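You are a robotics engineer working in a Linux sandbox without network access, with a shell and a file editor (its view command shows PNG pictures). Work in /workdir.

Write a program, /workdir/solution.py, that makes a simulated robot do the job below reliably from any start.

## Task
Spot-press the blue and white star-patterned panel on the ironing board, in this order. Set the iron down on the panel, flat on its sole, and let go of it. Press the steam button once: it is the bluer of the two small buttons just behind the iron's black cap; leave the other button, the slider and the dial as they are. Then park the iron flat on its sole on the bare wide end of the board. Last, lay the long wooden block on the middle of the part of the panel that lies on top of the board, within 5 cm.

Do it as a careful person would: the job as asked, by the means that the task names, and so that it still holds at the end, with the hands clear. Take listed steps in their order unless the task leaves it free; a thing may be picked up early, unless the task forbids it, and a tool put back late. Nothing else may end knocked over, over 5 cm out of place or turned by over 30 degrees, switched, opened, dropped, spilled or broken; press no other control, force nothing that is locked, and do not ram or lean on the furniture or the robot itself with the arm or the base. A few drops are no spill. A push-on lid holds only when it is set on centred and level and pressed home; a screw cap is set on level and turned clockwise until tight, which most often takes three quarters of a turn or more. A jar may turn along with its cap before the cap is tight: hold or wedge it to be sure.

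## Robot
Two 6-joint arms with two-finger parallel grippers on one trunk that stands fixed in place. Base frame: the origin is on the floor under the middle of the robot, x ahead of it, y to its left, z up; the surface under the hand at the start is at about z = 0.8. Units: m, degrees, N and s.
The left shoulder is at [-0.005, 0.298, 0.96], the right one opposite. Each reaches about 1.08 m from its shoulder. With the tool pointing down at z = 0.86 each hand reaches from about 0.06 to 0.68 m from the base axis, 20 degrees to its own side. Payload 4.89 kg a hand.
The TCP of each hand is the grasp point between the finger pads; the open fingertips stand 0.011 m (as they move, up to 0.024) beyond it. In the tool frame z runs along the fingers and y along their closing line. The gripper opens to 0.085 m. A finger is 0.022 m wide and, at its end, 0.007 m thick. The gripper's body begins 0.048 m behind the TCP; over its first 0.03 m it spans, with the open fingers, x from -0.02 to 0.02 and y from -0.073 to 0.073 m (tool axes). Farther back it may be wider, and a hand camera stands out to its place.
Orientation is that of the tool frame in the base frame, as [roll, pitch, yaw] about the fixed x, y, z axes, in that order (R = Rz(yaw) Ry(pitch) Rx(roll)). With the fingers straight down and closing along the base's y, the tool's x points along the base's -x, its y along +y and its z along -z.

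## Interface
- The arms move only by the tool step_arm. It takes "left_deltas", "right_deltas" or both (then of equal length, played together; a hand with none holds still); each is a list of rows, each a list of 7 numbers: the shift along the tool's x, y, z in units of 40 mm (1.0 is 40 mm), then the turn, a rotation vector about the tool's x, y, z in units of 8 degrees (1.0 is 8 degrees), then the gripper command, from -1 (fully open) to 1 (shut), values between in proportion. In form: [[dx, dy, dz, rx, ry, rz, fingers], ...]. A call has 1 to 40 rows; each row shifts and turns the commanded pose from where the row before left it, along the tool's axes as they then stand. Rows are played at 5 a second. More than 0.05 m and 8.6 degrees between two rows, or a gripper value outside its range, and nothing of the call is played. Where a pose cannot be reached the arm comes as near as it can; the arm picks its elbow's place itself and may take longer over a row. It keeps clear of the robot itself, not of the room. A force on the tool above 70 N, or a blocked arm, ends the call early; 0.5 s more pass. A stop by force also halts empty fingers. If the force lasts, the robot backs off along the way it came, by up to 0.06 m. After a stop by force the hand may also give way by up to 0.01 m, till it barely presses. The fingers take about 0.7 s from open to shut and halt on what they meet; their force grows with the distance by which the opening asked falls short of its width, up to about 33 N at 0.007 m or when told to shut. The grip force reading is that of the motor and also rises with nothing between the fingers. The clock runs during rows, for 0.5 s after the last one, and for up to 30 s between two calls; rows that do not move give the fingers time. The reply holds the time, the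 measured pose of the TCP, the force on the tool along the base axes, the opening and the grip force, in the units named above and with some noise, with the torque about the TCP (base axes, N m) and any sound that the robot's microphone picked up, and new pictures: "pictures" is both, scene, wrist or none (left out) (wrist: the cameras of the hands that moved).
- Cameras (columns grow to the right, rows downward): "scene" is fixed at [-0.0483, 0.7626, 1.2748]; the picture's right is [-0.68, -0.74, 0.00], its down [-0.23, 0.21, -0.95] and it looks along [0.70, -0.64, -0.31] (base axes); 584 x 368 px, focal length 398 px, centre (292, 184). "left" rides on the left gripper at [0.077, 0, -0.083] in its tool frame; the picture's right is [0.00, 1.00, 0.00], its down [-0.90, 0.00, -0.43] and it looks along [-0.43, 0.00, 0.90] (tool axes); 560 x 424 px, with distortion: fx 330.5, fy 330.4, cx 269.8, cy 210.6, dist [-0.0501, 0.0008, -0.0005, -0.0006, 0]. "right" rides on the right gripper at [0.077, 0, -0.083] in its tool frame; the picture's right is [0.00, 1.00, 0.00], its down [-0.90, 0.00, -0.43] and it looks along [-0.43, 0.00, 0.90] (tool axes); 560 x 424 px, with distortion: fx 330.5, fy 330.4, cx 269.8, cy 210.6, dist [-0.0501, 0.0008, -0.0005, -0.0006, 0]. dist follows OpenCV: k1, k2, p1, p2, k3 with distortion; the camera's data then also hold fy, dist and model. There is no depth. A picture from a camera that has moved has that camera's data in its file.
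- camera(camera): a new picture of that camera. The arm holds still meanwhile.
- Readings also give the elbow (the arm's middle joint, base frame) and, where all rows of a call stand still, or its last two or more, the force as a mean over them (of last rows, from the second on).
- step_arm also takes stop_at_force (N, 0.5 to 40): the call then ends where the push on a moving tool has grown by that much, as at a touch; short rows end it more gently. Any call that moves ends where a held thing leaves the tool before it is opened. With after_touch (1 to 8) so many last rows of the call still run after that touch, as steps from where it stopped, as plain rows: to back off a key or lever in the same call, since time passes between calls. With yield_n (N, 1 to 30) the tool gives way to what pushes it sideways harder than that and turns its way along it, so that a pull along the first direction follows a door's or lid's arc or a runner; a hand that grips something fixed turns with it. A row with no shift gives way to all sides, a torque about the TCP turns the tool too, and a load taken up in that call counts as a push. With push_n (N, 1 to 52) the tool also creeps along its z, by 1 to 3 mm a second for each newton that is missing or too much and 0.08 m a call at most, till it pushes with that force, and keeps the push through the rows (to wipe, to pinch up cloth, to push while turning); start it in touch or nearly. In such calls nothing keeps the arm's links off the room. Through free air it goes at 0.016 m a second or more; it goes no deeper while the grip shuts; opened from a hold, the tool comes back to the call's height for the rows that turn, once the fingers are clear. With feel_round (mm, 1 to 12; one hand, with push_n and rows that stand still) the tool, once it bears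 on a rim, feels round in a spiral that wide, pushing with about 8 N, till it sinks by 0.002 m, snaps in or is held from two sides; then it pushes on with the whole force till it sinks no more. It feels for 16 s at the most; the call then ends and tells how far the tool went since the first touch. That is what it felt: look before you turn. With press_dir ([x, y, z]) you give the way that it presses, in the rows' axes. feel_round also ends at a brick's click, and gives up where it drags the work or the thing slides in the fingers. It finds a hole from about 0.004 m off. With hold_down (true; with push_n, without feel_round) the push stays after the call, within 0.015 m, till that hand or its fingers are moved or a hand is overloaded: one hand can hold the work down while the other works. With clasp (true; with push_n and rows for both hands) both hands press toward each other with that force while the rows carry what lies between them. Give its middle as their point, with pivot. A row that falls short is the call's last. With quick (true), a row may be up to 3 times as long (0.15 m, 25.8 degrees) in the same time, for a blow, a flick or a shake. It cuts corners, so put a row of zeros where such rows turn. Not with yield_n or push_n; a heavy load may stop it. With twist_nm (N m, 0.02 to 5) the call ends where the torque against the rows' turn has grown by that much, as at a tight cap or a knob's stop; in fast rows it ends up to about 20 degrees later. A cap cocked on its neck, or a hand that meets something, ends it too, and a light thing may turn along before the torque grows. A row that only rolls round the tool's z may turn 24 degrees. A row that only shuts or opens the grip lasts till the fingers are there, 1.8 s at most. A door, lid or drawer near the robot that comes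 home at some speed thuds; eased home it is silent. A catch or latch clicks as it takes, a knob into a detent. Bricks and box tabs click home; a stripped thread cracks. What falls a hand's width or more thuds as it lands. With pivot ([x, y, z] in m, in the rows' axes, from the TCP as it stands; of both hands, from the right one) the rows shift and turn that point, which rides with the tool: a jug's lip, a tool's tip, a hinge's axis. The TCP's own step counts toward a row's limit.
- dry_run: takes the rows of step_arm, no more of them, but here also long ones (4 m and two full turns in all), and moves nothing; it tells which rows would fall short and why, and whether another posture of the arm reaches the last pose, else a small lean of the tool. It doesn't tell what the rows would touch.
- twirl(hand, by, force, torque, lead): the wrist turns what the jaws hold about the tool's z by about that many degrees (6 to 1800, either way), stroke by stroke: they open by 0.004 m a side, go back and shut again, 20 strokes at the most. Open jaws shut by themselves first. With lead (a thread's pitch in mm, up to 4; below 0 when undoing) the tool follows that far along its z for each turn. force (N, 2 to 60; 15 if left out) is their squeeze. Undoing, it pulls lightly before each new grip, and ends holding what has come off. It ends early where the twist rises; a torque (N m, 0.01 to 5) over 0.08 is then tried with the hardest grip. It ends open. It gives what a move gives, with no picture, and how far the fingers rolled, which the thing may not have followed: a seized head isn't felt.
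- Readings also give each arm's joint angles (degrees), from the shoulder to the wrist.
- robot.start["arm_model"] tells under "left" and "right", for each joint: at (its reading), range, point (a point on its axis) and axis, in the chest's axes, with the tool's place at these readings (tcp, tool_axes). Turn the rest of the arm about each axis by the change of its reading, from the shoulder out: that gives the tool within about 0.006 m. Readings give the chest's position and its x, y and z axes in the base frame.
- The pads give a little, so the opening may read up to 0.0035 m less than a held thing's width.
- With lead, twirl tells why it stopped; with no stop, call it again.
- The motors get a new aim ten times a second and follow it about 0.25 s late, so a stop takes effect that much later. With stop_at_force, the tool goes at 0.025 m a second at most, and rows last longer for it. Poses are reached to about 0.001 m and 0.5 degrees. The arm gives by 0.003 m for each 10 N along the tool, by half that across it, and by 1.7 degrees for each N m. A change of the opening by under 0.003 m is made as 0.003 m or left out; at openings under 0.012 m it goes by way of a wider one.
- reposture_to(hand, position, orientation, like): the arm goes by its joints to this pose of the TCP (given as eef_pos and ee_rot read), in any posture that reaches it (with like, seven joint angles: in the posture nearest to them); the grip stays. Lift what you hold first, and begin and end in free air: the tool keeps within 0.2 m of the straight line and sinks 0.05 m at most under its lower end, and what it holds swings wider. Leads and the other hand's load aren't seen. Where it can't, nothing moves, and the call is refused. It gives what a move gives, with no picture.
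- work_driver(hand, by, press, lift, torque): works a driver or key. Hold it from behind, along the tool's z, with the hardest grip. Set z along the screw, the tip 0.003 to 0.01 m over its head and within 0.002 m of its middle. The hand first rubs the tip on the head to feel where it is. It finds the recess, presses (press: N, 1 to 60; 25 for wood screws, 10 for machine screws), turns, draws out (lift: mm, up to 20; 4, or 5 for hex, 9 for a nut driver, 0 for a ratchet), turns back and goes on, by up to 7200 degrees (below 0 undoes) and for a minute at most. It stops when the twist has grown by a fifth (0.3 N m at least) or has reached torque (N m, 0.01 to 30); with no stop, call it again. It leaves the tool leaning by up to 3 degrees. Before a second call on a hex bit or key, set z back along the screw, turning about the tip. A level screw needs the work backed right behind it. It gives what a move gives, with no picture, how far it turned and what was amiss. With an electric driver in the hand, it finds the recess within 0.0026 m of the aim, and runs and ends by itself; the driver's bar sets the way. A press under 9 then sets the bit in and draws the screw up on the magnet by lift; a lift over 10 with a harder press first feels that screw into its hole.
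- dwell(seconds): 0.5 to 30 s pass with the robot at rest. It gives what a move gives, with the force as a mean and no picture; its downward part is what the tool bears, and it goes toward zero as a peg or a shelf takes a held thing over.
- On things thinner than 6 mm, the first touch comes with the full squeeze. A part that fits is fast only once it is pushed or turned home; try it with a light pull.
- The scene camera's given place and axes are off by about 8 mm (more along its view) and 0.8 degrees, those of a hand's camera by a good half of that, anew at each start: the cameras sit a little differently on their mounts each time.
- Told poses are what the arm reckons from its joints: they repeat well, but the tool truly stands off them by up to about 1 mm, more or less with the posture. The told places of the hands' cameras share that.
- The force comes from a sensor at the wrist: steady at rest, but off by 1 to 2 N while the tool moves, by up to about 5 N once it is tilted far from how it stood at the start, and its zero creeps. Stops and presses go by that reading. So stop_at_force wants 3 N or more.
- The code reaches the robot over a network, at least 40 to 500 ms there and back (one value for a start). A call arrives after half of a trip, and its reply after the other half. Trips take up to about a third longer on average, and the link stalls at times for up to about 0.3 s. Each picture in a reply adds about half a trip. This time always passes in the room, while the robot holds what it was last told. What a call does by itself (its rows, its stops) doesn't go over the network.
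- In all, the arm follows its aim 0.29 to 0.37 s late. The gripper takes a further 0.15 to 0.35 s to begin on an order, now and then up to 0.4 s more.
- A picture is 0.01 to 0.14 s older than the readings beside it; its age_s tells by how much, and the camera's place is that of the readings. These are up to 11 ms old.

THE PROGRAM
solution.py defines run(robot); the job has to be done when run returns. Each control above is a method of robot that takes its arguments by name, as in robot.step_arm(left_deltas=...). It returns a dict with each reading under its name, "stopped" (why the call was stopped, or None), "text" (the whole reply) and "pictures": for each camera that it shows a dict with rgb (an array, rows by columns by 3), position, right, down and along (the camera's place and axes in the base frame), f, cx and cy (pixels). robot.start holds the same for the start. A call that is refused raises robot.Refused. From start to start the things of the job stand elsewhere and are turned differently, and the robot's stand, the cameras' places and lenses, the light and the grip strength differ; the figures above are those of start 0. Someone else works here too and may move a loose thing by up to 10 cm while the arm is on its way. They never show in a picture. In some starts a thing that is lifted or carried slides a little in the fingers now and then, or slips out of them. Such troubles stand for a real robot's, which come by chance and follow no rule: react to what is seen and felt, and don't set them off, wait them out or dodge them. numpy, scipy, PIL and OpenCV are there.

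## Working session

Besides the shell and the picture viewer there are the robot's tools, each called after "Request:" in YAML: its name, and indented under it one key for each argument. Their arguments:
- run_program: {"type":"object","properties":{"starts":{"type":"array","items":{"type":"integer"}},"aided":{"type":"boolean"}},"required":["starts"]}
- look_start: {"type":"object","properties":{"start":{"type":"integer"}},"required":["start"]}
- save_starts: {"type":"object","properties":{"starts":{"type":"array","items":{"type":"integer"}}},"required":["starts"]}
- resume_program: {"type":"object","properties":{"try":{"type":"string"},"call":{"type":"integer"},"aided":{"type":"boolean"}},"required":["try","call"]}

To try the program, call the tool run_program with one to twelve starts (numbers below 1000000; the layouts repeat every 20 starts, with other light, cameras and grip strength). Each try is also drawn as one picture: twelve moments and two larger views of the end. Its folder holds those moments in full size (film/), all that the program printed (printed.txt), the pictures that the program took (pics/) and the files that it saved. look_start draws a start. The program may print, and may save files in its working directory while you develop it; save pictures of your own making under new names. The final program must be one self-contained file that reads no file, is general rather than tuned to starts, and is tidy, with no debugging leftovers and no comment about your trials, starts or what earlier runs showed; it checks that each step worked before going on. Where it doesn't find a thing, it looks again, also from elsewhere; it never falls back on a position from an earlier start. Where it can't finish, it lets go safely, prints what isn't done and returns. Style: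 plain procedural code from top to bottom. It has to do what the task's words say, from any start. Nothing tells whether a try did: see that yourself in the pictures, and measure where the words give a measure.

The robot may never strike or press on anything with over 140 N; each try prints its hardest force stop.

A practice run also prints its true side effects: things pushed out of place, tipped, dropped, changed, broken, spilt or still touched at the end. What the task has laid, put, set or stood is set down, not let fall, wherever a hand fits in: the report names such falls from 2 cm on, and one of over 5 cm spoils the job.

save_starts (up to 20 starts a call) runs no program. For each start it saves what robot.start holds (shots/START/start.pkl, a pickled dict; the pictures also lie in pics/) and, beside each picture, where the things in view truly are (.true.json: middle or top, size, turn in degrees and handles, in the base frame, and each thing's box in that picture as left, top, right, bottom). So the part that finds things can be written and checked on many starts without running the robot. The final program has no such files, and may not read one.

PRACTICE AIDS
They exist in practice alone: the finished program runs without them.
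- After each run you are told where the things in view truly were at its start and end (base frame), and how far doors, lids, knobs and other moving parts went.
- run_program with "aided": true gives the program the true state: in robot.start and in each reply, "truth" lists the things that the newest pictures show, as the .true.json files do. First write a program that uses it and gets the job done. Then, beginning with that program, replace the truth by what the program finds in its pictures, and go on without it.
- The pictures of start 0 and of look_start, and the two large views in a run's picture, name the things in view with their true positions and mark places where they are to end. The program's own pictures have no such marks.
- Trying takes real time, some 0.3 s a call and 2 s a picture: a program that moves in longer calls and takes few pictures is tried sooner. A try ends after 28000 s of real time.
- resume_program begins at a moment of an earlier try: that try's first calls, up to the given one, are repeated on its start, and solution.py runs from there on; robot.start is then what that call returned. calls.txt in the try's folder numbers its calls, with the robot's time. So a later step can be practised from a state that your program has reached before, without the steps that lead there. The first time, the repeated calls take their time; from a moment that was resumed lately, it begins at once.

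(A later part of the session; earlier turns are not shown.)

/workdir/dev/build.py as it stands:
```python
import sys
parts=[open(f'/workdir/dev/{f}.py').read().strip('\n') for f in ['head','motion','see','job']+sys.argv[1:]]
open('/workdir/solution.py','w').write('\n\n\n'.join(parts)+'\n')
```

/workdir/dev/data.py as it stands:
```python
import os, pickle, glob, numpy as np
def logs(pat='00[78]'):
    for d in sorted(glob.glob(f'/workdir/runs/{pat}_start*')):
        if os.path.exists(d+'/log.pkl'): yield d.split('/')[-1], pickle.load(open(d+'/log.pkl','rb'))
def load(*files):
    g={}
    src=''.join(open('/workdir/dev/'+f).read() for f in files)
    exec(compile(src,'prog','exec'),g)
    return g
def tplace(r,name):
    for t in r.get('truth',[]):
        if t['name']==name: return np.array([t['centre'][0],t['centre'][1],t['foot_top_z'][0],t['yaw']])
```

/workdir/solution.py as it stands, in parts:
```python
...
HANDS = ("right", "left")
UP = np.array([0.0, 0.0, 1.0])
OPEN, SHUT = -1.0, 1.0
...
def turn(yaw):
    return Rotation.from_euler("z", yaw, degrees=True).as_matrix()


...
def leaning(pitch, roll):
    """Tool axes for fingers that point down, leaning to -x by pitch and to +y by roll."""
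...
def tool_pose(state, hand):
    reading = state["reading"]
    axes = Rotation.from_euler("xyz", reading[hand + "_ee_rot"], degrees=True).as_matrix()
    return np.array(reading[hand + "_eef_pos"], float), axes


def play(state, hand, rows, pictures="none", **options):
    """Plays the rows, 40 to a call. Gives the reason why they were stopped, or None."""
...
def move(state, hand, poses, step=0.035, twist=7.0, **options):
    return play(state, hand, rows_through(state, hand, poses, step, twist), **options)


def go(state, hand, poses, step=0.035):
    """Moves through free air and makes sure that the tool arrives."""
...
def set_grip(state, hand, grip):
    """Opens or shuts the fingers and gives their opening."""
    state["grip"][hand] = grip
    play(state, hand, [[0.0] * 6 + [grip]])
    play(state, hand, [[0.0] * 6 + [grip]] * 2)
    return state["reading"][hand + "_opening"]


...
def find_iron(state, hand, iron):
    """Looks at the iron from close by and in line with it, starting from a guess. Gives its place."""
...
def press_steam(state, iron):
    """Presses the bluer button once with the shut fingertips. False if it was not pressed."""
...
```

Request:
run_program:
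  starts: [56,57,58,59,60,61,62,63,64,65,66,67]

```text
start 56: the program ran to its end; ended at 209 s after 90 calls; force stops 0; side effects: none; picture: runs/017_start56/film.png
truly, at the start (base frame, m): steam iron middle [0.951, -0.549, 0.993], turned -88.0 degrees; ironing board top [0.835, -0.02, 0.9], turned -81.0 degrees; steam burst button middle [0.961, -0.571, 1.026], slid to -0.0 (shut 0.0, open 0.005); ironing board wide end top [0.75, 0.39, 0.9], turned -81.0 degrees; wooden clapper middle [0.328, 0.044, 0.822], turned -113.0 degrees
truly, at the end (base frame, m): steam iron middle [0.758, 0.38, 0.993], turned -168.0 degrees; ironing board top [0.835, -0.02, 0.9], turned -81.0 degrees; wooden clapper middle [0.855, -0.02, 0.923], turned -29.0 degrees; iron filler cap middle [0.696, 0.366, 1.027], turned -168.0 degrees
truly, parts that move: steam burst button slides from 0 (shut) to 5 (open) mm: -0 at the start, -0 to 3.9 on the way, -0 at the end; steam slider slides from 0 (shut) to 12 (open) mm: 12 at the start, 12 to 12 on the way, 12 at the end; spray button slides from 0 (shut) to 5 (open) mm: -0 at the start, -0 to -0 on the way, -0 at the end; heat dial turns from 0 (shut) to 120 (open) degrees: 0 at the start, 0 to 0 on the way, 0 at the end

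start 57: the program ran to its end; ended at 212 s after 89 calls; force stops 0; side effects: none; picture: runs/017_start57/film.png
truly, at the start (base frame, m): steam iron middle [0.804, -0.406, 0.993], turned -89.0 degrees; ironing board top [0.785, 0.03, 0.9], turned -80.0 degrees; steam burst button middle [0.814, -0.428, 1.026], slid to -0.0 (shut 0.0, open 0.005); ironing board wide end top [0.7, 0.44, 0.9], turned -80.0 degrees; wooden clapper middle [0.333, 0.159, 0.822], turned 147.0 degrees
truly, at the end (base frame, m): steam iron middle [0.713, 0.435, 0.993], turned -168.0 degrees; ironing board top [0.785, 0.03, 0.9], turned -80.0 degrees; steam burst button middle [0.693, 0.421, 1.026], slid to -0.0 (shut 0.0, open 0.005); wooden clapper middle [0.812, 0.029, 0.923], turned 153.0 degrees; iron filler cap middle [0.651, 0.423, 1.027], turned -168.0 degrees; spray button middle [0.689, 0.44, 1.026], slid to -0.0 (shut 0.0, open 0.005); steam slider middle [0.717, 0.436, 1.03], slid to 0.012 (shut 0.0, open 0.012)
truly, parts that move: steam burst button slides from 0 (shut) to 5 (open) mm: -0 at the start, -0 to 3.2 on the way, -0 at the end; steam slider slides from 0 (shut) to 12 (open) mm: 12 at the start, 12 to 12 on the way, 12 at the end; spray button slides from 0 (shut) to 5 (open) mm: -0 at the start, -0 to -0 on the way, -0 at the end; heat dial turns from 0 (shut) to 120 (open) degrees: 0 at the start, 0 to 0 on the way, 0 at the end

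start 58: the program ran to its end; ended at 207 s after 79 calls; force stops 0; side effects: none; picture: runs/017_start58/film.png
truly, at the start (base frame, m): steam iron middle [0.839, -0.458, 0.993], turned -99.0 degrees; ironing board top [0.785, -0.02, 0.9], turned -81.0 degrees; steam burst button middle [0.845, -0.482, 1.026], slid to -0.0 (shut 0.0, open 0.005); ironing board wide end top [0.7, 0.39, 0.9], turned -81.0 degrees; wooden clapper middle [0.27, -0.093, 0.822], turned -134.0 degrees; cutting mat middle [0.622, 0.156, 0.801], turned -80.0 degrees
truly, at the end (base frame, m): steam iron middle [0.715, 0.389, 0.993], turned -169.0 degrees; ironing board top [0.785, -0.02, 0.9], turned -81.0 degrees; steam burst button middle [0.695, 0.376, 1.026], slid to -0.0 (shut 0.0, open 0.005); wooden clapper middle [0.808, -0.019, 0.923], turned -152.0 degrees; iron filler cap middle [0.653, 0.377, 1.027], turned -169.0 degrees; spray button middle [0.691, 0.395, 1.026], slid to -0.0 (shut 0.0, open 0.005); steam slider middle [0.718, 0.39, 1.03], slid to 0.012 (shut 0.0, open 0.012)
truly, parts that move: steam burst button slides from 0 (shut) to 5 (open) mm: -0 at the start, -0 to 2.2 on the way, -0 at the end; steam slider slides from 0 (shut) to 12 (open) mm: 12 at the start, 12 to 12 on the way, 12 at the end; spray button slides from 0 (shut) to 5 (open) mm: -0 at the start, -0 to -0 on the way, -0 at the end; heat dial turns from 0 (shut) to 120 (open) degrees: 0 at the start, 0 to 0 on the way, 0 at the end

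start 59: the program ran to its end; ended at 203 s after 86 calls; force stops 0; side effects: none; picture: runs/017_start59/film.png
truly, at the start (base frame, m): steam iron middle [0.921, -0.409, 0.994], turned -98.0 degrees; ironing board top [0.785, -0.07, 0.9], turned -81.0 degrees; steam burst button middle [0.927, -0.433, 1.026], slid to -0.0 (shut 0.0, open 0.005); ironing board wide end top [0.7, 0.34, 0.9], turned -81.0 degrees; wooden clapper middle [0.321, -0.261, 0.822], turned 26.0 degrees
truly, at the end (base frame, m): steam iron middle [0.712, 0.335, 0.993], turned -168.0 degrees; ironing board top [0.785, -0.07, 0.9], turned -81.0 degrees; steam burst button middle [0.692, 0.321, 1.026], slid to -0.0 (shut 0.0, open 0.005); wooden clapper middle [0.811, -0.073, 0.923], turned 25.0 degrees; iron filler cap middle [0.649, 0.322, 1.027], turned -168.0 degrees; spray button middle [0.688, 0.34, 1.026], slid to -0.0 (shut 0.0, open 0.005); steam slider middle [0.715, 0.336, 1.03], slid to 0.012 (shut 0.0, open 0.012)
truly, parts that move: steam burst button slides from 0 (shut) to 5 (open) mm: -0 at the start, -0 to 4.5 on the way, -0 at the end; steam slider slides from 0 (shut) to 12 (open) mm: 12 at the start, 12 to 12 on the way, 12 at the end; spray button slides from 0 (shut) to 5 (open) mm: -0 at the start, -0 to -0 on the way, -0 at the end; heat dial turns from 0 (shut) to 120 (open) degrees: 0 at the start, 0 to 0 on the way, 0 at the end

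start 60: the program ran to its end; ended at 202 s after 90 calls; force stops 0; side effects: none; picture: runs/017_start60/film.png
truly, at the start (base frame, m): steam iron middle [0.845, -0.408, 0.993], turned -90.0 degrees; ironing board top [0.785, -0.02, 0.9], turned -81.0 degrees; steam burst button middle [0.855, -0.43, 1.026], slid to -0.0 (shut 0.0, open 0.005); ironing board wide end top [0.7, 0.39, 0.9], turned -81.0 degrees; wooden clapper middle [0.344, 0.211, 0.822], turned -128.0 degrees; steam slider middle [0.845, -0.404, 1.03], slid to 0.012 (shut 0.0, open 0.012); spray button middle [0.835, -0.43, 1.026], slid to -0.0 (shut 0.0, open 0.005)
truly, at the end (base frame, m): steam iron middle [0.714, 0.387, 0.993], turned -169.0 degrees; ironing board top [0.785, -0.02, 0.9], turned -81.0 degrees; steam burst button middle [0.694, 0.373, 1.026], slid to -0.0 (shut 0.0, open 0.005); wooden clapper middle [0.809, -0.028, 0.923], turned 149.0 degrees; iron filler cap middle [0.652, 0.375, 1.027], turned -169.0 degrees
truly, parts that move: steam burst button slides from 0 (shut) to 5 (open) mm: -0 at the start, -0 to 4.2 on the way, -0 at the end; steam slider slides from 0 (shut) to 12 (open) mm: 12 at the start, 12 to 12 on the way, 12 at the end; spray button slides from 0 (shut) to 5 (open) mm: -0 at the start, -0 to -0 on the way, -0 at the end; heat dial turns from 0 (shut) to 120 (open) degrees: 0 at the start, 0 to 0 on the way, 0 at the end; water mist bottle trigger turns from 0 (shut) to 20 (open) degrees: -0 at the start, -0 to -0 on the way, -0 at the end

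start 61: the program ran to its end; ended at 219 s after 88 calls; force stops 0; side effects: none; picture: runs/017_start61/film.png
truly, at the start (base frame, m): steam iron middle [0.821, -0.394, 0.994], turned -94.0 degrees; ironing board top [0.835, -0.02, 0.9], turned -81.0 degrees; steam burst button middle [0.83, -0.417, 1.026], slid to -0.0 (shut 0.0, open 0.005); ironing board wide end top [0.75, 0.39, 0.9], turned -81.0 degrees; wooden clapper middle [0.322, 0.274, 0.822], turned 31.0 degrees; spray button middle [0.81, -0.416, 1.026], slid to -0.0 (shut 0.0, open 0.005); steam slider middle [0.822, -0.391, 1.031], slid to 0.012 (shut 0.0, open 0.012); iron filler cap middle [0.817, -0.457, 1.027], turned -94.0 degrees; heat dial middle [0.821, -0.366, 0.965], turned to 0.0 degrees (shut 0.0, open 120.0)
truly, at the end (base frame, m): steam iron middle [0.764, 0.384, 0.993], turned -168.0 degrees; ironing board top [0.835, -0.02, 0.9], turned -81.0 degrees; steam burst button middle [0.744, 0.37, 1.026], slid to -0.0 (shut 0.0, open 0.005); wooden clapper middle [0.861, -0.022, 0.923], turned -29.0 degrees; iron filler cap middle [0.702, 0.371, 1.027], turned -168.0 degrees
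truly, parts that move: steam burst button slides from 0 (shut) to 5 (open) mm: -0 at the start, -0 to 3.3 on the way, -0 at the end; spray button slides from 0 (shut) to 5 (open) mm: -0 at the start, -0 to -0 on the way, -0 at the end; steam slider slides from 0 (shut) to 12 (open) mm: 12 at the start, 12 to 12 on the way, 12 at the end; heat dial turns from 0 (shut) to 120 (open) degrees: 0 at the start, 0 to 0 on the way, 0 at the end; water mist bottle trigger turns from 0 (shut) to 20 (open) degrees: -0 at the start, -0 to -0 on the way, -0 at the end

start 62: the program ran to its end; ended at 272 s after 110 calls; force stops 0; side effects: none; picture: runs/017_start62/film.png
truly, at the start (base frame, m): steam iron middle [0.898, -0.324, 0.994], turned -80.0 degrees; ironing board top [0.835, 0.03, 0.9], turned -81.0 degrees; steam burst button middle [0.912, -0.344, 1.026], slid to -0.0 (shut 0.0, open 0.005); ironing board wide end top [0.75, 0.44, 0.9], turned -81.0 degrees; wooden clapper middle [0.294, -0.218, 0.822], turned -104.0 degrees
truly, at the end (base frame, m): steam iron middle [0.758, 0.435, 0.993], turned -169.0 degrees; ironing board top [0.835, 0.03, 0.9], turned -81.0 degrees; steam burst button middle [0.738, 0.421, 1.026], slid to -0.0 (shut 0.0, open 0.005); wooden clapper middle [0.857, 0.026, 0.923], turned -151.0 degrees; iron filler cap middle [0.696, 0.422, 1.027], turned -169.0 degrees; spray button middle [0.734, 0.44, 1.026], slid to -0.0 (shut 0.0, open 0.005); steam slider middle [0.761, 0.435, 1.03], slid to 0.012 (shut 0.0, open 0.012)
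truly, parts that move: steam burst button slides from 0 (shut) to 5 (open) mm: -0 at the start, -0 to 3.6 on the way, -0 at the end; steam slider slides from 0 (shut) to 12 (open) mm: 12 at the start, 12 to 12 on the way, 12 at the end; spray button slides from 0 (shut) to 5 (open) mm: -0 at the start, -0 to -0 on the way, -0 at the end; heat dial turns from 0 (shut) to 120 (open) degrees: 0 at the start, 0 to 0 on the way, 0 at the end

start 63: the program ran to its end; ended at 226 s after 100 calls; force stops 0; side effects: none; picture: runs/017_start63/film.png
truly, at the start (base frame, m): steam iron middle [0.937, -0.355, 0.993], turned -79.0 degrees; ironing board top [0.835, 0.03, 0.9], turned -81.0 degrees; steam burst button middle [0.951, -0.375, 1.026], slid to -0.0 (shut 0.0, open 0.005); ironing board wide end top [0.75, 0.44, 0.9], turned -81.0 degrees; wooden clapper middle [0.316, -0.126, 0.822], turned 163.0 degrees
truly, at the end (base frame, m): steam iron middle [0.761, 0.44, 0.993], turned -168.0 degrees; ironing board top [0.835, 0.03, 0.9], turned -81.0 degrees; steam burst button middle [0.741, 0.425, 1.026], slid to -0.0 (shut 0.0, open 0.005); wooden clapper middle [0.859, 0.031, 0.923], turned -151.0 degrees; iron filler cap middle [0.699, 0.426, 1.027], turned -168.0 degrees; spray button middle [0.737, 0.444, 1.026], slid to -0.0 (shut 0.0, open 0.005); steam slider middle [0.765, 0.44, 1.03], slid to 0.012 (shut 0.0, open 0.012)
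truly, parts that move: steam burst button slides from 0 (shut) to 5 (open) mm: -0 at the start, -0 to 2.9 on the way, -0 at the end; steam slider slides from 0 (shut) to 12 (open) mm: 12 at the start, 12 to 12 on the way, 12 at the end; spray button slides from 0 (shut) to 5 (open) mm: -0 at the start, -0 to -0 on the way, -0 at the end; heat dial turns from 0 (shut) to 120 (open) degrees: 0 at the start, 0 to 0 on the way, 0 at the end

start 64: the program ran to its end; ended at 200 s after 83 calls; force stops 0; side effects: none; picture: runs/017_start64/film.png
truly, at the start (base frame, m): steam iron middle [0.845, -0.408, 0.993], turned -90.0 degrees; ironing board top [0.785, -0.02, 0.9], turned -80.0 degrees; steam burst button middle [0.855, -0.43, 1.026], slid to -0.0 (shut 0.0, open 0.005); ironing board wide end top [0.7, 0.39, 0.9], turned -80.0 degrees; wooden clapper middle [0.394, -0.285, 0.822], turned -11.0 degrees; steam slider middle [0.845, -0.404, 1.03], slid to 0.012 (shut 0.0, open 0.012); spray button middle [0.835, -0.43, 1.026], slid to -0.0 (shut 0.0, open 0.005)
truly, at the end (base frame, m): steam iron middle [0.714, 0.394, 0.993], turned -169.0 degrees; ironing board top [0.785, -0.02, 0.9], turned -80.0 degrees; steam burst button middle [0.694, 0.38, 1.026], slid to -0.0 (shut 0.0, open 0.005); wooden clapper middle [0.812, -0.019, 0.923], turned 28.0 degrees; iron filler cap middle [0.652, 0.382, 1.027], turned -169.0 degrees; spray button middle [0.69, 0.4, 1.026], slid to -0.0 (shut 0.0, open 0.005); steam slider middle [0.718, 0.395, 1.03], slid to 0.012 (shut 0.0, open 0.012)
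truly, parts that move: steam burst button slides from 0 (shut) to 5 (open) mm: -0 at the start, -0 to 3.9 on the way, -0 at the end; steam slider slides from 0 (shut) to 12 (open) mm: 12 at the start, 12 to 12 on the way, 12 at the end; spray button slides from 0 (shut) to 5 (open) mm: -0 at the start, -0 to -0 on the way, -0 at the end; heat dial turns from 0 (shut) to 120 (open) degrees: 0 at the start, 0 to 0 on the way, 0 at the end; water mist bottle trigger turns from 0 (shut) to 20 (open) degrees: -0 at the start, -0 to -0 on the way, -0 at the end

start 65: the program ran to its end; ended at 207 s after 84 calls; force stops 0; side effects: none; picture: runs/017_start65/film.png
truly, at the start (base frame, m): steam iron middle [0.833, -0.328, 0.994], turned -87.0 degrees; ironing board top [0.785, 0.03, 0.9], turned -80.0 degrees; steam burst button middle [0.844, -0.35, 1.026], slid to -0.0 (shut 0.0, open 0.005); ironing board wide end top [0.7, 0.44, 0.9], turned -80.0 degrees; wooden clapper middle [0.377, -0.2, 0.822], turned -148.0 degrees; spray button middle [0.824, -0.351, 1.026], slid to -0.0 (shut 0.0, open 0.005); steam slider middle [0.833, -0.324, 1.031], slid to 0.012 (shut 0.0, open 0.012); iron filler cap middle [0.836, -0.391, 1.027], turned -87.0 degrees; heat dial middle [0.83, -0.3, 0.965], turned to 0.0 degrees (shut 0.0, open 120.0)
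truly, at the end (base frame, m): steam iron middle [0.708, 0.435, 0.993], turned -168.0 degrees; ironing board top [0.785, 0.03, 0.9], turned -80.0 degrees; steam burst button middle [0.688, 0.421, 1.026], slid to -0.0 (shut 0.0, open 0.005); wooden clapper middle [0.807, 0.024, 0.923], turned -149.0 degrees; iron filler cap middle [0.646, 0.422, 1.027], turned -168.0 degrees; spray button middle [0.684, 0.44, 1.026], slid to -0.0 (shut 0.0, open 0.005); steam slider middle [0.712, 0.436, 1.03], slid to 0.012 (shut 0.0, open 0.012); heat dial middle [0.735, 0.442, 0.965], turned to 0.0 degrees (shut 0.0, open 120.0)
truly, parts that move: steam burst button slides from 0 (shut) to 5 (open) mm: -0 at the start, -0 to 3.1 on the way, -0 at the end; spray button slides from 0 (shut) to 5 (open) mm: -0 at the start, -0 to -0 on the way, -0 at the end; steam slider slides from 0 (shut) to 12 (open) mm: 12 at the start, 12 to 12 on the way, 12 at the end; heat dial turns from 0 (shut) to 120 (open) degrees: 0 at the start, 0 to 0 on the way, 0 at the end

start 66: the program ran to its end; ended at 235 s after 88 calls; force stops 0; side effects: none; picture: runs/017_start66/film.png
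truly, at the start (base frame, m): steam iron middle [0.845, -0.408, 0.993], turned -90.0 degrees; ironing board top [0.785, -0.02, 0.9], turned -80.0 degrees; steam burst button middle [0.855, -0.43, 1.026], slid to -0.0 (shut 0.0, open 0.005); ironing board wide end top [0.7, 0.39, 0.9], turned -80.0 degrees; wooden clapper middle [0.387, 0.201, 0.822], turned -93.0 degrees
truly, at the end (base frame, m): steam iron middle [0.722, 0.386, 0.993], turned -169.0 degrees; ironing board top [0.785, -0.02, 0.9], turned -80.0 degrees; steam burst button middle [0.702, 0.372, 1.026], slid to -0.0 (shut 0.0, open 0.005); ironing board wide end top [0.7, 0.39, 0.9], turned -80.0 degrees; wooden clapper middle [0.812, -0.024, 0.923], turned -31.0 degrees; iron filler cap middle [0.66, 0.374, 1.027], turned -169.0 degrees; spray button middle [0.698, 0.391, 1.026], slid to -0.0 (shut 0.0, open 0.005)
truly, parts that move: steam burst button slides from 0 (shut) to 5 (open) mm: -0 at the start, -0 to 4.2 on the way, -0 at the end; steam slider slides from 0 (shut) to 12 (open) mm: 12 at the start, 12 to 12 on the way, 12 at the end; spray button slides from 0 (shut) to 5 (open) mm: -0 at the start, -0 to -0 on the way, -0 at the end; heat dial turns from 0 (shut) to 120 (open) degrees: 0 at the start, 0 to 0 on the way, 0 at the end

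start 67: the program ran to its end; ended at 203 s after 87 calls; force stops 0; side effects: none; picture: runs/017_start67/film.png
truly, at the start (base frame, m): steam iron middle [0.943, -0.449, 0.993], turned -75.0 degrees; ironing board top [0.835, -0.07, 0.9], turned -80.0 degrees; steam burst button middle [0.959, -0.468, 1.026], slid to -0.0 (shut 0.0, open 0.005); ironing board wide end top [0.75, 0.34, 0.9], turned -80.0 degrees; wooden clapper middle [0.47, -0.318, 0.822], turned -103.0 degrees; cutting mat middle [0.672, 0.106, 0.801], turned -80.0 degrees
truly, at the end (base frame, m): steam iron middle [0.76, 0.34, 0.993], turned -168.0 degrees; ironing board top [0.835, -0.07, 0.9], turned -80.0 degrees; steam burst button middle [0.74, 0.325, 1.026], slid to -0.0 (shut 0.0, open 0.005); wooden clapper middle [0.859, -0.065, 0.923], turned -156.0 degrees; iron filler cap middle [0.697, 0.327, 1.027], turned -168.0 degrees; spray button middle [0.736, 0.345, 1.026], slid to -0.0 (shut 0.0, open 0.005)
truly, parts that move: steam burst button slides from 0 (shut) to 5 (open) mm: -0 at the start, -0 to 3.5 on the way, -0 at the end; steam slider slides from 0 (shut) to 12 (open) mm: 12 at the start, 12 to 12 on the way, 12 at the end; spray button slides from 0 (shut) to 5 (open) mm: -0 at the start, -0 to -0 on the way, -0 at the end; heat dial turns from 0 (shut) to 120 (open) degrees: 0 at the start, 0 to 0 on the way, 0 at the end
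```

```bash
cd /workdir/dev; cp ../solution.py v017.py; sed -n 20,42p ../runs/017_start58/calls.txt | tr '\n' ';'; ls ../runs/017_start58/pics | tr '\n' ' '; cat > exp.py <<'E'
def run(robot):
    global BUTTON
    state = {"robot": robot, "reading": robot.start, "active": "right", "board": None, "board_z": 0.9,
        "grip": {hand: OPEN for hand in HANDS}, "cameras": {hand: {"share": 0.0} for hand in HANDS}}
    t = [t for t in robot.start["truth"] if t["name"] == "steam iron"][0]
    iron = np.array([*t["centre"][:2], 0.9, t["yaw"]])
    for bx, by in [(0.025, 0.011), (0.025, 0.011), (0.022, 0.011), (0.025, 0.009)]:
        BUTTON = np.array([bx, by, 0.132])
        iron = find_iron(state, "right", iron)
        t = [t for t in state["reading"]["truth"] if t["name"] == "steam burst button"][0]
        n = len(LOG)
        ok = press_steam(state, iron)
        P = [r for t_, r in LOG[n:] if "push_till" in t_]
        print((bx, by), ok, P[0]["right_ee_rot"])
        for r in P:
            p, A = np.array(r["right_eef_pos"]), Rotation.from_euler("xyz", r["right_ee_rot"], degrees=True).as_matrix()
            print("   tip", np.round(1000 * (p + 0.024 * A[:, 2] - t["handles"][0]) @ turn(iron[3]), 1), "F", np.round(np.array(r["right_force"]) @ turn(iron[3]), 1), "click" in r["text"], r["right_opening"], (r["stopped"] or "")[30:80])
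E
python build.py exp tail; sed -i 's/^        pickle.dump.*/        pass/' ../solution.py; python -m py_compile ../solution.py
```

```text
20 57.1 s step_arm;21 59.9 s step_arm;22 61.2 s step_arm;23 63.0 s step_arm;24 65.1 s step_arm;25 66.2 s step_arm;26 68.7 s step_arm;27 71.0 s step_arm;28 72.4 s step_arm;29 74.3 s step_arm;30 77.4 s step_arm;31 78.6 s step_arm;32 80.3 s step_arm;33 85.6 s step_arm;34 86.9 s step_arm;35 88.2 s step_arm;36 89.6 s step_arm;37 91.3 s step_arm;38 93.3 s step_arm;39 94.6 s step_arm;40 99.4 s step_arm;41 104.2 s step_arm;42 105.3 s step_arm;000_left.json 000_left.png 000_right.json 000_right.png 000_scene.json 000_scene.png 003_left.json 003_left.png 008_right.json 008_right.png 011_right.json 011_right.png 014_right.json 014_right.png 018_right.json 018_right.png 020_right.json 020_right.png 034_right.json 034_right.png 036_right.json 036_right.png 043_right.json 043_right.png 057_left.json 057_left.png 062_left.json 062_left.png 064_left.json 064_left.png 078_left.json 078_left.png 080_left.json 080_left.png 084_right.json 084_right.png 086_right.json 086_right.png 089_right.json 089_right.png 104_right.json 104_right.png 
```

Request:
resume_program:
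  try: "017_start58"
  call: 25
  aided: true

```text
start 58: the program ran to its end; ended at 209 s after 78 calls; force stops 0; side effects: none; picture: runs/018_start58/film.png
truly, at the start (base frame, m): steam iron middle [0.839, -0.458, 0.993], turned -99.0 degrees; ironing board top [0.785, -0.02, 0.9], turned -81.0 degrees; steam burst button middle [0.845, -0.482, 1.026], slid to -0.0 (shut 0.0, open 0.005); ironing board wide end top [0.7, 0.39, 0.9], turned -81.0 degrees; wooden clapper middle [0.27, -0.093, 0.822], turned -134.0 degrees; cutting mat middle [0.622, 0.156, 0.801], turned -80.0 degrees
truly, at the end (base frame, m): steam iron middle [0.821, -0.049, 0.995], turned -161.0 degrees; ironing board top [0.785, -0.02, 0.9], turned -81.0 degrees; steam burst button middle [0.803, -0.066, 1.027], slid to -0.0 (shut 0.0, open 0.005); ironing board wide end top [0.7, 0.39, 0.9], turned -81.0 degrees; wooden clapper middle [0.27, -0.093, 0.822], turned -134.0 degrees; spray button middle [0.797, -0.047, 1.027], slid to -0.0 (shut 0.0, open 0.005); steam slider middle [0.825, -0.048, 1.031], slid to 0.012 (shut 0.0, open 0.012); iron filler cap middle [0.761, -0.07, 1.028], turned -161.0 degrees; heat dial middle [0.847, -0.038, 0.966], turned to 0.0 degrees (shut 0.0, open 120.0); star pattern fabric panel middle [0.834, -0.018, 0.896], its own corners [[0.571, 0.176, 0.903], [0.668, -0.307, 0.901], [1.029, -0.224, 0.814], [0.966, 0.265, 0.848]], 87% lying open; cutting mat middle [0.622, 0.156, 0.801], turned -80.0 degrees
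truly, parts that move: steam burst button slides from 0 (shut) to 5 (open) mm: -0 at the start, -0 to 4.2 on the way, -0 at the end; steam slider slides from 0 (shut) to 12 (open) mm: 12 at the start, 12 to 12 on the way, 12 at the end; spray button slides from 0 (shut) to 5 (open) mm: -0 at the start, -0 to -0 on the way, -0 at the end; heat dial turns from 0 (shut) to 120 (open) degrees: 0 at the start, 0 to 0 on the way, 0 at the end
(0.025, 0.011) True [-179.8, 0.0, -160.0]
   tip [3.5 1.1 0.1] F [ 0.3 -0.2  2. ] False 0.0 
   tip [ 3.8  1.1 -0.6] F [0.1 0.1 3.5] True 0.0 
   tip [ 3.7  1.  -1.5] F [-0.   0.2  3.9] False 0.0 
   tip [ 3.7  1.  -1.6] F [0.3 0.2 4.2] False 0.0 
   tip [ 3.9  1.2 -2.2] F [0.4 0.2 4.4] True 0.0 
(0.025, 0.011) True [179.8, 0.2, -159.6]
   tip [ 3.1  0.1 -1. ] F [0.3 0.3 2.6] False 0.0 
   tip [ 3.2  0.  -1.4] F [0.3 0.4 3. ] False 0.0 
   tip [ 3.1  0.1 -1.8] F [0.5 0.2 3.3] False 0.0 
   tip [ 3.1  0.2 -2.5] F [0.9 0.1 3.9] False 0.0 
   tip [ 3.2  0.2 -3.3] F [0.5 0.2 4.3] True 0.0 
   tip [ 3.3  0.1 -3.8] F [0.  0.4 5. ] False 0.0 
   tip [ 3.4  0.1 -4.3] F [0.6 0.3 5.4] False 0.0 
   tip [ 3.5  0.2 -5.2] F [0.4 0.4 6.2] False 0.0 
(0.022, 0.011) True [-180.0, 0.1, -160.6]
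   tip [-0.4  0.4 -0.8] F [-0.2  0.1  2.5] False 0.0 
   tip [-0.3  0.4 -1. ] F [-0.1  0.   2.6] False 0.0 
   tip [-0.3  0.5 -1.4] F [-0.5  0.2  3.1] False 0.0 
   tip [-0.2  0.7 -2.2] F [-0.6  0.2  3.8] False 0.0 
   tip [-0.2  0.7 -2.7] F [-0.4 -0.1  3.8] False 0.0 
   tip [-0.2  0.8 -2.9] F [-0.7  0.   4.2] True 0.0 
   tip [-0.1  0.9 -3.4] F [-0.6  0.   4.5] False 0.0 
   tip [-0.1  0.7 -4.2] F [-0.7  0.   5.3] False 0.0 
   tip [-0.2  0.7 -5. ] F [-0.8  0.3  5.6] False 0.0 
(0.025, 0.009) True [180.0, 0.4, -160.1]
   tip [ 2.8 -1.5 -0.7] F [ 0.1 -0.8  2.7] False 0.0 
   tip [ 2.8 -1.2 -1.5] F [ 0.4 -0.1  3.3] False 0.0 
   tip [ 2.8 -1.2 -1.5] F [ 0.3 -0.3  3.2] False 0.0 
   tip [ 2.7 -1.3 -2.8] F [-0.3 -0.2  4.2] False 0.0 
   tip [ 2.4 -1.4 -3.3] F [ 1.7 -0.2  4.7] True 0.0 
   tip [ 2.9 -1.4 -3.8] F [-0.3 -0.3  5. ] False 0.0 
   tip [ 2.6 -1.4 -4.1] F [ 1.5 -0.1  5.8] False 0.0 
   tip [ 2.7 -1.5 -4.8] F [1.1 0.  6.5] False 0.0
```

```bash
cd /workdir/dev; python - <<'E'
from data import *
from scipy.spatial.transform import Rotation
for n,L in logs('0[01][0-9]'):
    ev=[]
    for i,(t,r) in enumerate(L[1:],1):
        kw=r.get('kw',{}); h=[k[:-7] for k in kw if k.endswith('_deltas')]
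        if not h: continue
        h=h[0]
        c=r['text'].count('click'); sp='passed its limit' in (r['stopped'] or '')
        if c or sp:
            A=Rotation.from_euler('xyz',r[h+'_ee_rot'],degrees=True).as_matrix()
            ev.append(f"{h[0]} lean({np.degrees(A[2,0]):.1f},{np.degrees(A[2,1]):.1f}) clicks={c} {'SPIKE' if sp else ''}"+(' '+r['text'].split('heard:')[1].strip() if c>1 else ''))
    if ev: print(n,ev)
E
```

```text
007_start0 ['r lean(-0.4,-0.0) clicks=1 ']
007_start1 ['r lean(-7.0,-0.1) clicks=1 ']
007_start15 ['r lean(-0.2,-0.2) clicks=1 ']
007_start3 ['r lean(-9.0,-0.1) clicks=1 ']
007_start7 ['r lean(-5.2,-0.1) clicks=1 ']
007_start9 ['r lean(-8.0,-0.1) clicks=1 ']
008_start22 ['r lean(-8.1,-0.0) clicks=1 ']
008_start24 ['r lean(-0.3,-0.1) clicks=1 ']
008_start25 ['r lean(-0.1,-0.1) clicks=1 ', 'r lean(-0.3,-0.1) clicks=0 SPIKE']
008_start26 ['r lean(0.1,-0.0) clicks=1 SPIKE']
008_start28 ['r lean(-5.3,-0.0) clicks=1 ']
008_start30 ['r lean(-9.2,-0.0) clicks=1 ']
008_start31 ['r lean(0.1,0.0) clicks=1 ', 'r lean(0.1,0.1) clicks=0 SPIKE']
008_start32 ['r lean(0.0,0.0) clicks=1 ']
008_start33 ['r lean(0.2,0.2) clicks=1 ']
008_start34 ['r lean(0.0,0.1) clicks=1 ', 'r lean(0.1,0.1) clicks=0 SPIKE']
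008_start36 ['r lean(-6.2,0.1) clicks=1 ', 'r lean(-6.4,-0.0) clicks=0 SPIKE']
008_start37 ['r lean(-0.1,0.0) clicks=1 ', 'r lean(-0.5,0.1) clicks=0 SPIKE']
011_start40 ['r lean(0.0,-0.3) clicks=1 ']
011_start41 ['r lean(-9.3,0.1) clicks=1 ']
011_start42 ['r lean(-10.0,0.4) clicks=1 ']
011_start43 ['r lean(-8.2,0.1) clicks=1 ']
015_start44 ['r lean(0.1,0.3) clicks=1 ', 'r lean(0.2,0.2) clicks=0 SPIKE']
015_start45 ['r lean(-3.8,0.1) clicks=1 ']
015_start46 ['r lean(-0.2,-0.0) clicks=1 ']
015_start47 ['r lean(-5.7,1.9) clicks=1 ']
015_start48 ['r lean(-4.9,-0.0) clicks=1 ']
015_start49 ['r lean(-7.0,-1.0) clicks=1 ']
015_start50 ['r lean(-10.0,-0.4) clicks=1 ']
015_start51 ['r lean(-0.8,0.1) clicks=1 ']
015_start52 ['r lean(0.2,0.3) clicks=1 ']
015_start53 ['r lean(0.2,-0.1) clicks=1 ']
015_start54 ['r lean(-0.2,0.0) clicks=1 ']
015_start55 ['r lean(-0.1,-0.1) clicks=1 ']
```

```bash
cd /workdir/dev; cat > exp.py <<'E'
def run(robot):
    state = {"robot": robot, "reading": robot.start, "active": "right", "board": None, "board_z": 0.9,
        "grip": {hand: OPEN for hand in HANDS}, "cameras": {hand: {"share": 0.0} for hand in HANDS}}
    rng = np.random.default_rng(1)
    hand = "right"
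    set_grip(state, hand, SHUT)
    truth = robot.start["truth"]
    for name, pitch, roll, bx, by in [("flat", 0, 0, 0.003, 0.0), ("face8", 8, 0, 0.003, 0.0), ("edge10", 10, 0, -0.005, 0.0), ("edge15", 15, 0, -0.005, 0.0), ("corner", 12, 8, -0.005, -0.003)]:
        res = []
        for k in range(24):
            T = {t["name"]: t for t in truth}
            yaw = T["steam iron"]["yaw"]; top = np.array(T["steam burst button"]["handles"][0])
            hold = leaning(pitch, roll); axes = turn(yaw) @ hold
            tip = top + turn(yaw) @ [bx + rng.uniform(-0.0015, 0.0015), by + rng.uniform(-0.0015, 0.0015), np.abs(hold[2]) @ [0.011, 0.007, 0.0]]
            point = tip - 0.024 * axes[:, 2]
            if k == 0:
                go(state, hand, [(point + 0.04 * UP, axes)], step=0.02)
            go(state, hand, [(point + 0.005 * UP, axes)], step=0.006)
            depth, clicks, spike = 0.006, [], 0
            for _ in range(14):
                count = int(np.ceil(depth / 0.0005))
                st = play(state, hand, [[*(-UP @ axes * depth / count / 0.04).tolist(), 0.0, 0.0, 0.0, SHUT]] * count, stop_at_force=15)
                d = 1000 * (point[2] - tool_pose(state, hand)[0][2]); F = np.array(state["reading"]["right_force"]) @ turn(yaw)
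                clicks += [round(d, 1)] * state["reading"]["text"].count("click")
                if st: spike = 1 + ("limit" in st)
                if st or d > 4.4: break
                depth = 0.0008
            move(state, hand, [(point + 0.008 * UP, axes)], step=0.006, pictures="wrist")
            clicks += ["up"] * state["reading"]["text"].count("click")
            truth = state["reading"]["truth"]
            res.append(f"{','.join(map(str, clicks))}{['', 'S', 'SPIKE'][spike]}/{np.hypot(*F[:2]):.0f}")
        print(name, " ".join(res), T["steam iron"]["centre"], yaw)
E
python build.py exp; python -m py_compile ../solution.py
```

```text
(no output)
```

Request:
resume_program:
  try: "017_start58"
  call: 25
  aided: true

```text
start 58: the program ran to its end; ended at 2120 s after 1337 calls; force stops 1, the hardest at 70 N; side effects: none; picture: runs/019_start58/film.png
truly, at the start (base frame, m): steam iron middle [0.839, -0.458, 0.993], turned -99.0 degrees; ironing board top [0.785, -0.02, 0.9], turned -81.0 degrees; steam burst button middle [0.845, -0.482, 1.026], slid to -0.0 (shut 0.0, open 0.005); ironing board wide end top [0.7, 0.39, 0.9], turned -81.0 degrees; wooden clapper middle [0.27, -0.093, 0.822], turned -134.0 degrees; cutting mat middle [0.622, 0.156, 0.801], turned -80.0 degrees
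truly, at the end (base frame, m): steam iron middle [0.825, -0.05, 0.995], turned -160.0 degrees; ironing board top [0.785, -0.02, 0.9], turned -81.0 degrees; steam burst button middle [0.808, -0.067, 1.027], slid to -0.0 (shut 0.0, open 0.005); ironing board wide end top [0.7, 0.39, 0.9], turned -81.0 degrees; wooden clapper middle [0.27, -0.093, 0.822], turned -134.0 degrees; spray button middle [0.801, -0.048, 1.027], slid to -0.0 (shut 0.0, open 0.005); iron filler cap middle [0.766, -0.072, 1.028], turned -160.0 degrees; heat dial middle [0.85, -0.039, 0.966], turned to 0.0 degrees (shut 0.0, open 120.0); star pattern fabric panel middle [0.834, -0.018, 0.896], its own corners [[0.571, 0.176, 0.903], [0.668, -0.307, 0.901], [1.029, -0.224, 0.814], [0.966, 0.265, 0.848]], 87% lying open; cutting mat middle [0.622, 0.156, 0.801], turned -80.0 degrees
truly, parts that move: steam burst button slides from 0 (shut) to 5 (open) mm: -0 at the start, -0 to 4.6 on the way, -0 at the end; steam slider slides from 0 (shut) to 12 (open) mm: 12 at the start, 12 to 12 on the way, 12 at the end; spray button slides from 0 (shut) to 5 (open) mm: -0 at the start, -0 to -0 on the way, -0 at the end; heat dial turns from 0 (shut) to 120 (open) degrees: 0 at the start, 0 to 0 on the way, 0 at the end
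flat 0.5/1 3.6/0 3.1/3 3.0/1 3.2/1 3.8/1 2.9/0 3.1/0 2.9/1 3.7/1 3.0/1 3.2/1 3.2/1 3.0/1 3.1/1 2.9/0 3.1/1 4.1/1 3.1/1 3.8/1 3.2/1 3.0/1 2.9/0 3.3/2 [0.821, -0.049, 0.995] -161.0
face8 3.7/0 4.0/1 3.4/1 3.2/1 3.3/1 3.5/1 3.6/1 3.4/0 3.6/1 3.0/0 3.9/1 3.2/0 3.6/2 3.7/0 3.6/2 3.4/1 3.6/1 3.5/1 3.6/1 3.9/1 3.1/0 3.2/1 3.6/1 3.5/1 [0.821, -0.049, 0.995] -161.0
edge10 3.1/1 3.6/1 3.8/2 3.7/2 2.9/2 3.7/1 3.9/1 3.8/1 2.9/1 3.4/1 4.0/1 4.1/2 3.6/1 3.2/2 3.4/1 3.2/1 3.2/2 3.7/2 3.2/2 3.2/2 4.0/2 4.0/2 3.2/1 3.2/1 [0.821, -0.049, 0.995] -161.0
edge15 3.9/1 3.9/1 4.1/1 3.5/2 3.1/2 3.2/2 3.2/2 2.9/2 3.5/1 3.6/1 3.5/2 3.7/1 3.6/2 3.4/2 3.3/1 3.7/2 3.5/1 3.4/2 3.7/1 3.8/1 3.8/2 3.4/1 3.4/2 3.7/2 [0.821, -0.049, 0.995] -161.0
corner 4.2/1 4.7/2 4.2/2 3.4/3 3.7/2 4.3/2 3.5/2 3.9SPIKE/3 3.4/2 4.3/2 4.0/3 4.5/2 4.3/2 4.3/2 4.1/2 5.0/1 4.6/1 4.4/1 4.7/1 4.5/1 4.1/2 4.3/1 4.4/1 4.1/2 [0.825, -0.05, 0.995] -160.0
```

```bash
cd /workdir/dev; cat > exp.py <<'E'
def run(robot):
    state = {"robot": robot, "reading": robot.start, "active": "right", "board": None, "board_z": 0.9,
        "grip": {hand: OPEN for hand in HANDS}, "cameras": {hand: {"share": 0.0} for hand in HANDS}}
    rng = np.random.default_rng(1)
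    hand = "right"
    set_grip(state, hand, SHUT)
    truth = robot.start["truth"]
    def show(truth):
        T = {t["name"]: t for t in truth}
        print(T["steam iron"]["centre"], T["steam iron"]["tilt"], T["steam iron"]["foot_top_z"], [(T[k]["now"], T[k]["handles"]) for k in ("steam burst button", "spray button") if k in T])
    show(truth)
    pitch, roll, bx, by = 0, 0, 0.003, 0.0
    T = {t["name"]: t for t in truth}
    yaw = T["steam iron"]["yaw"]; top = np.array(T["steam burst button"]["handles"][0])
    hold = leaning(pitch, roll); axes = turn(yaw) @ hold
    tip = top + turn(yaw) @ [bx + rng.uniform(-0.0015, 0.0015), by + rng.uniform(-0.0015, 0.0015), np.abs(hold[2]) @ [0.011, 0.007, 0.0]]
    point = tip - 0.024 * axes[:, 2]
    go(state, hand, [(point + 0.04 * UP, axes)], step=0.02)
    go(state, hand, [(point + 0.005 * UP, axes)], step=0.006)
    depth = 0.006
    for _ in range(14):
        count = int(np.ceil(depth / 0.0005))
        st = play(state, hand, [[*(-UP @ axes * depth / count / 0.04).tolist(), 0.0, 0.0, 0.0, SHUT]] * count, stop_at_force=15)
        r = state["reading"]
        print(r["clock"], round(1000 * (point[2] - tool_pose(state, hand)[0][2]), 1), r["right_force"], r["text"].split("\n")[-1], st)
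        if "click" in r["text"]: break
        depth = 0.0008
    play(state, hand, [[0.0] * 6 + [SHUT]] * 2, pictures="both")
    show(state["reading"]["truth"])
E
python build.py exp; python -m py_compile ../solution.py
```

```text
(no output)
```

Request:
resume_program:
  try: "017_start58"
  call: 25
  aided: true

```text
start 58: the program ran to its end; ended at 81 s after 7 calls; force stops 0; side effects: burst key is still touched; picture: runs/020_start58/film.png
truly, at the start (base frame, m): steam iron middle [0.839, -0.458, 0.993], turned -99.0 degrees; ironing board top [0.785, -0.02, 0.9], turned -81.0 degrees; steam burst button middle [0.845, -0.482, 1.026], slid to -0.0 (shut 0.0, open 0.005); ironing board wide end top [0.7, 0.39, 0.9], turned -81.0 degrees; wooden clapper middle [0.27, -0.093, 0.822], turned -134.0 degrees; cutting mat middle [0.622, 0.156, 0.801], turned -80.0 degrees
truly, at the end (base frame, m): steam iron middle [0.821, -0.049, 0.994], turned -161.0 degrees; ironing board top [0.785, -0.02, 0.9], turned -81.0 degrees; steam burst button middle [0.803, -0.066, 1.026], slid to 0.0008 (shut 0.0, open 0.005); ironing board wide end top [0.7, 0.39, 0.9], turned -81.0 degrees; wooden clapper middle [0.27, -0.093, 0.822], turned -134.0 degrees; spray button middle [0.797, -0.047, 1.027], slid to -0.0 (shut 0.0, open 0.005); iron filler cap middle [0.761, -0.07, 1.028], turned -161.0 degrees; heat dial middle [0.847, -0.038, 0.966], turned to 0.0 degrees (shut 0.0, open 120.0); star pattern fabric panel middle [0.834, -0.018, 0.896], its own corners [[0.571, 0.176, 0.903], [0.668, -0.307, 0.901], [1.029, -0.224, 0.814], [0.966, 0.265, 0.848]], 87% lying open; cutting mat middle [0.622, 0.156, 0.801], turned -80.0 degrees
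truly, parts that move: steam burst button slides from 0 (shut) to 5 (open) mm: -0 at the start, -0 to 0.8 on the way, 0.8 at the end; steam slider slides from 0 (shut) to 12 (open) mm: 12 at the start, 12 to 12 on the way, 12 at the end; spray button slides from 0 (shut) to 5 (open) mm: -0 at the start, -0 to -0 on the way, -0 at the end; heat dial turns from 0 (shut) to 120 (open) degrees: 0 at the start, 0 to 0 on the way, 0 at the end
[0.821, -0.049, 0.994] 0 [0.901, 1.088] [(-0.0, [[0.803, -0.066, 1.032]]), (-0.0, [[0.796, -0.047, 1.032]])]
77.4 0.0 [-0.4, -0.6, 1.5] chest axes: [[1.0, 0.0, 0.0001], [0.0, 1.0, 0.0], [-0.0001, 0.0, 1.0]] None
78.7 0.5 [-0.2, -0.3, 3.1] heard: click None
[0.821, -0.049, 0.994] 0 [0.901, 1.088] [(0.0008, [[0.803, -0.066, 1.032]]), (-0.0, [[0.797, -0.047, 1.032]])]
```

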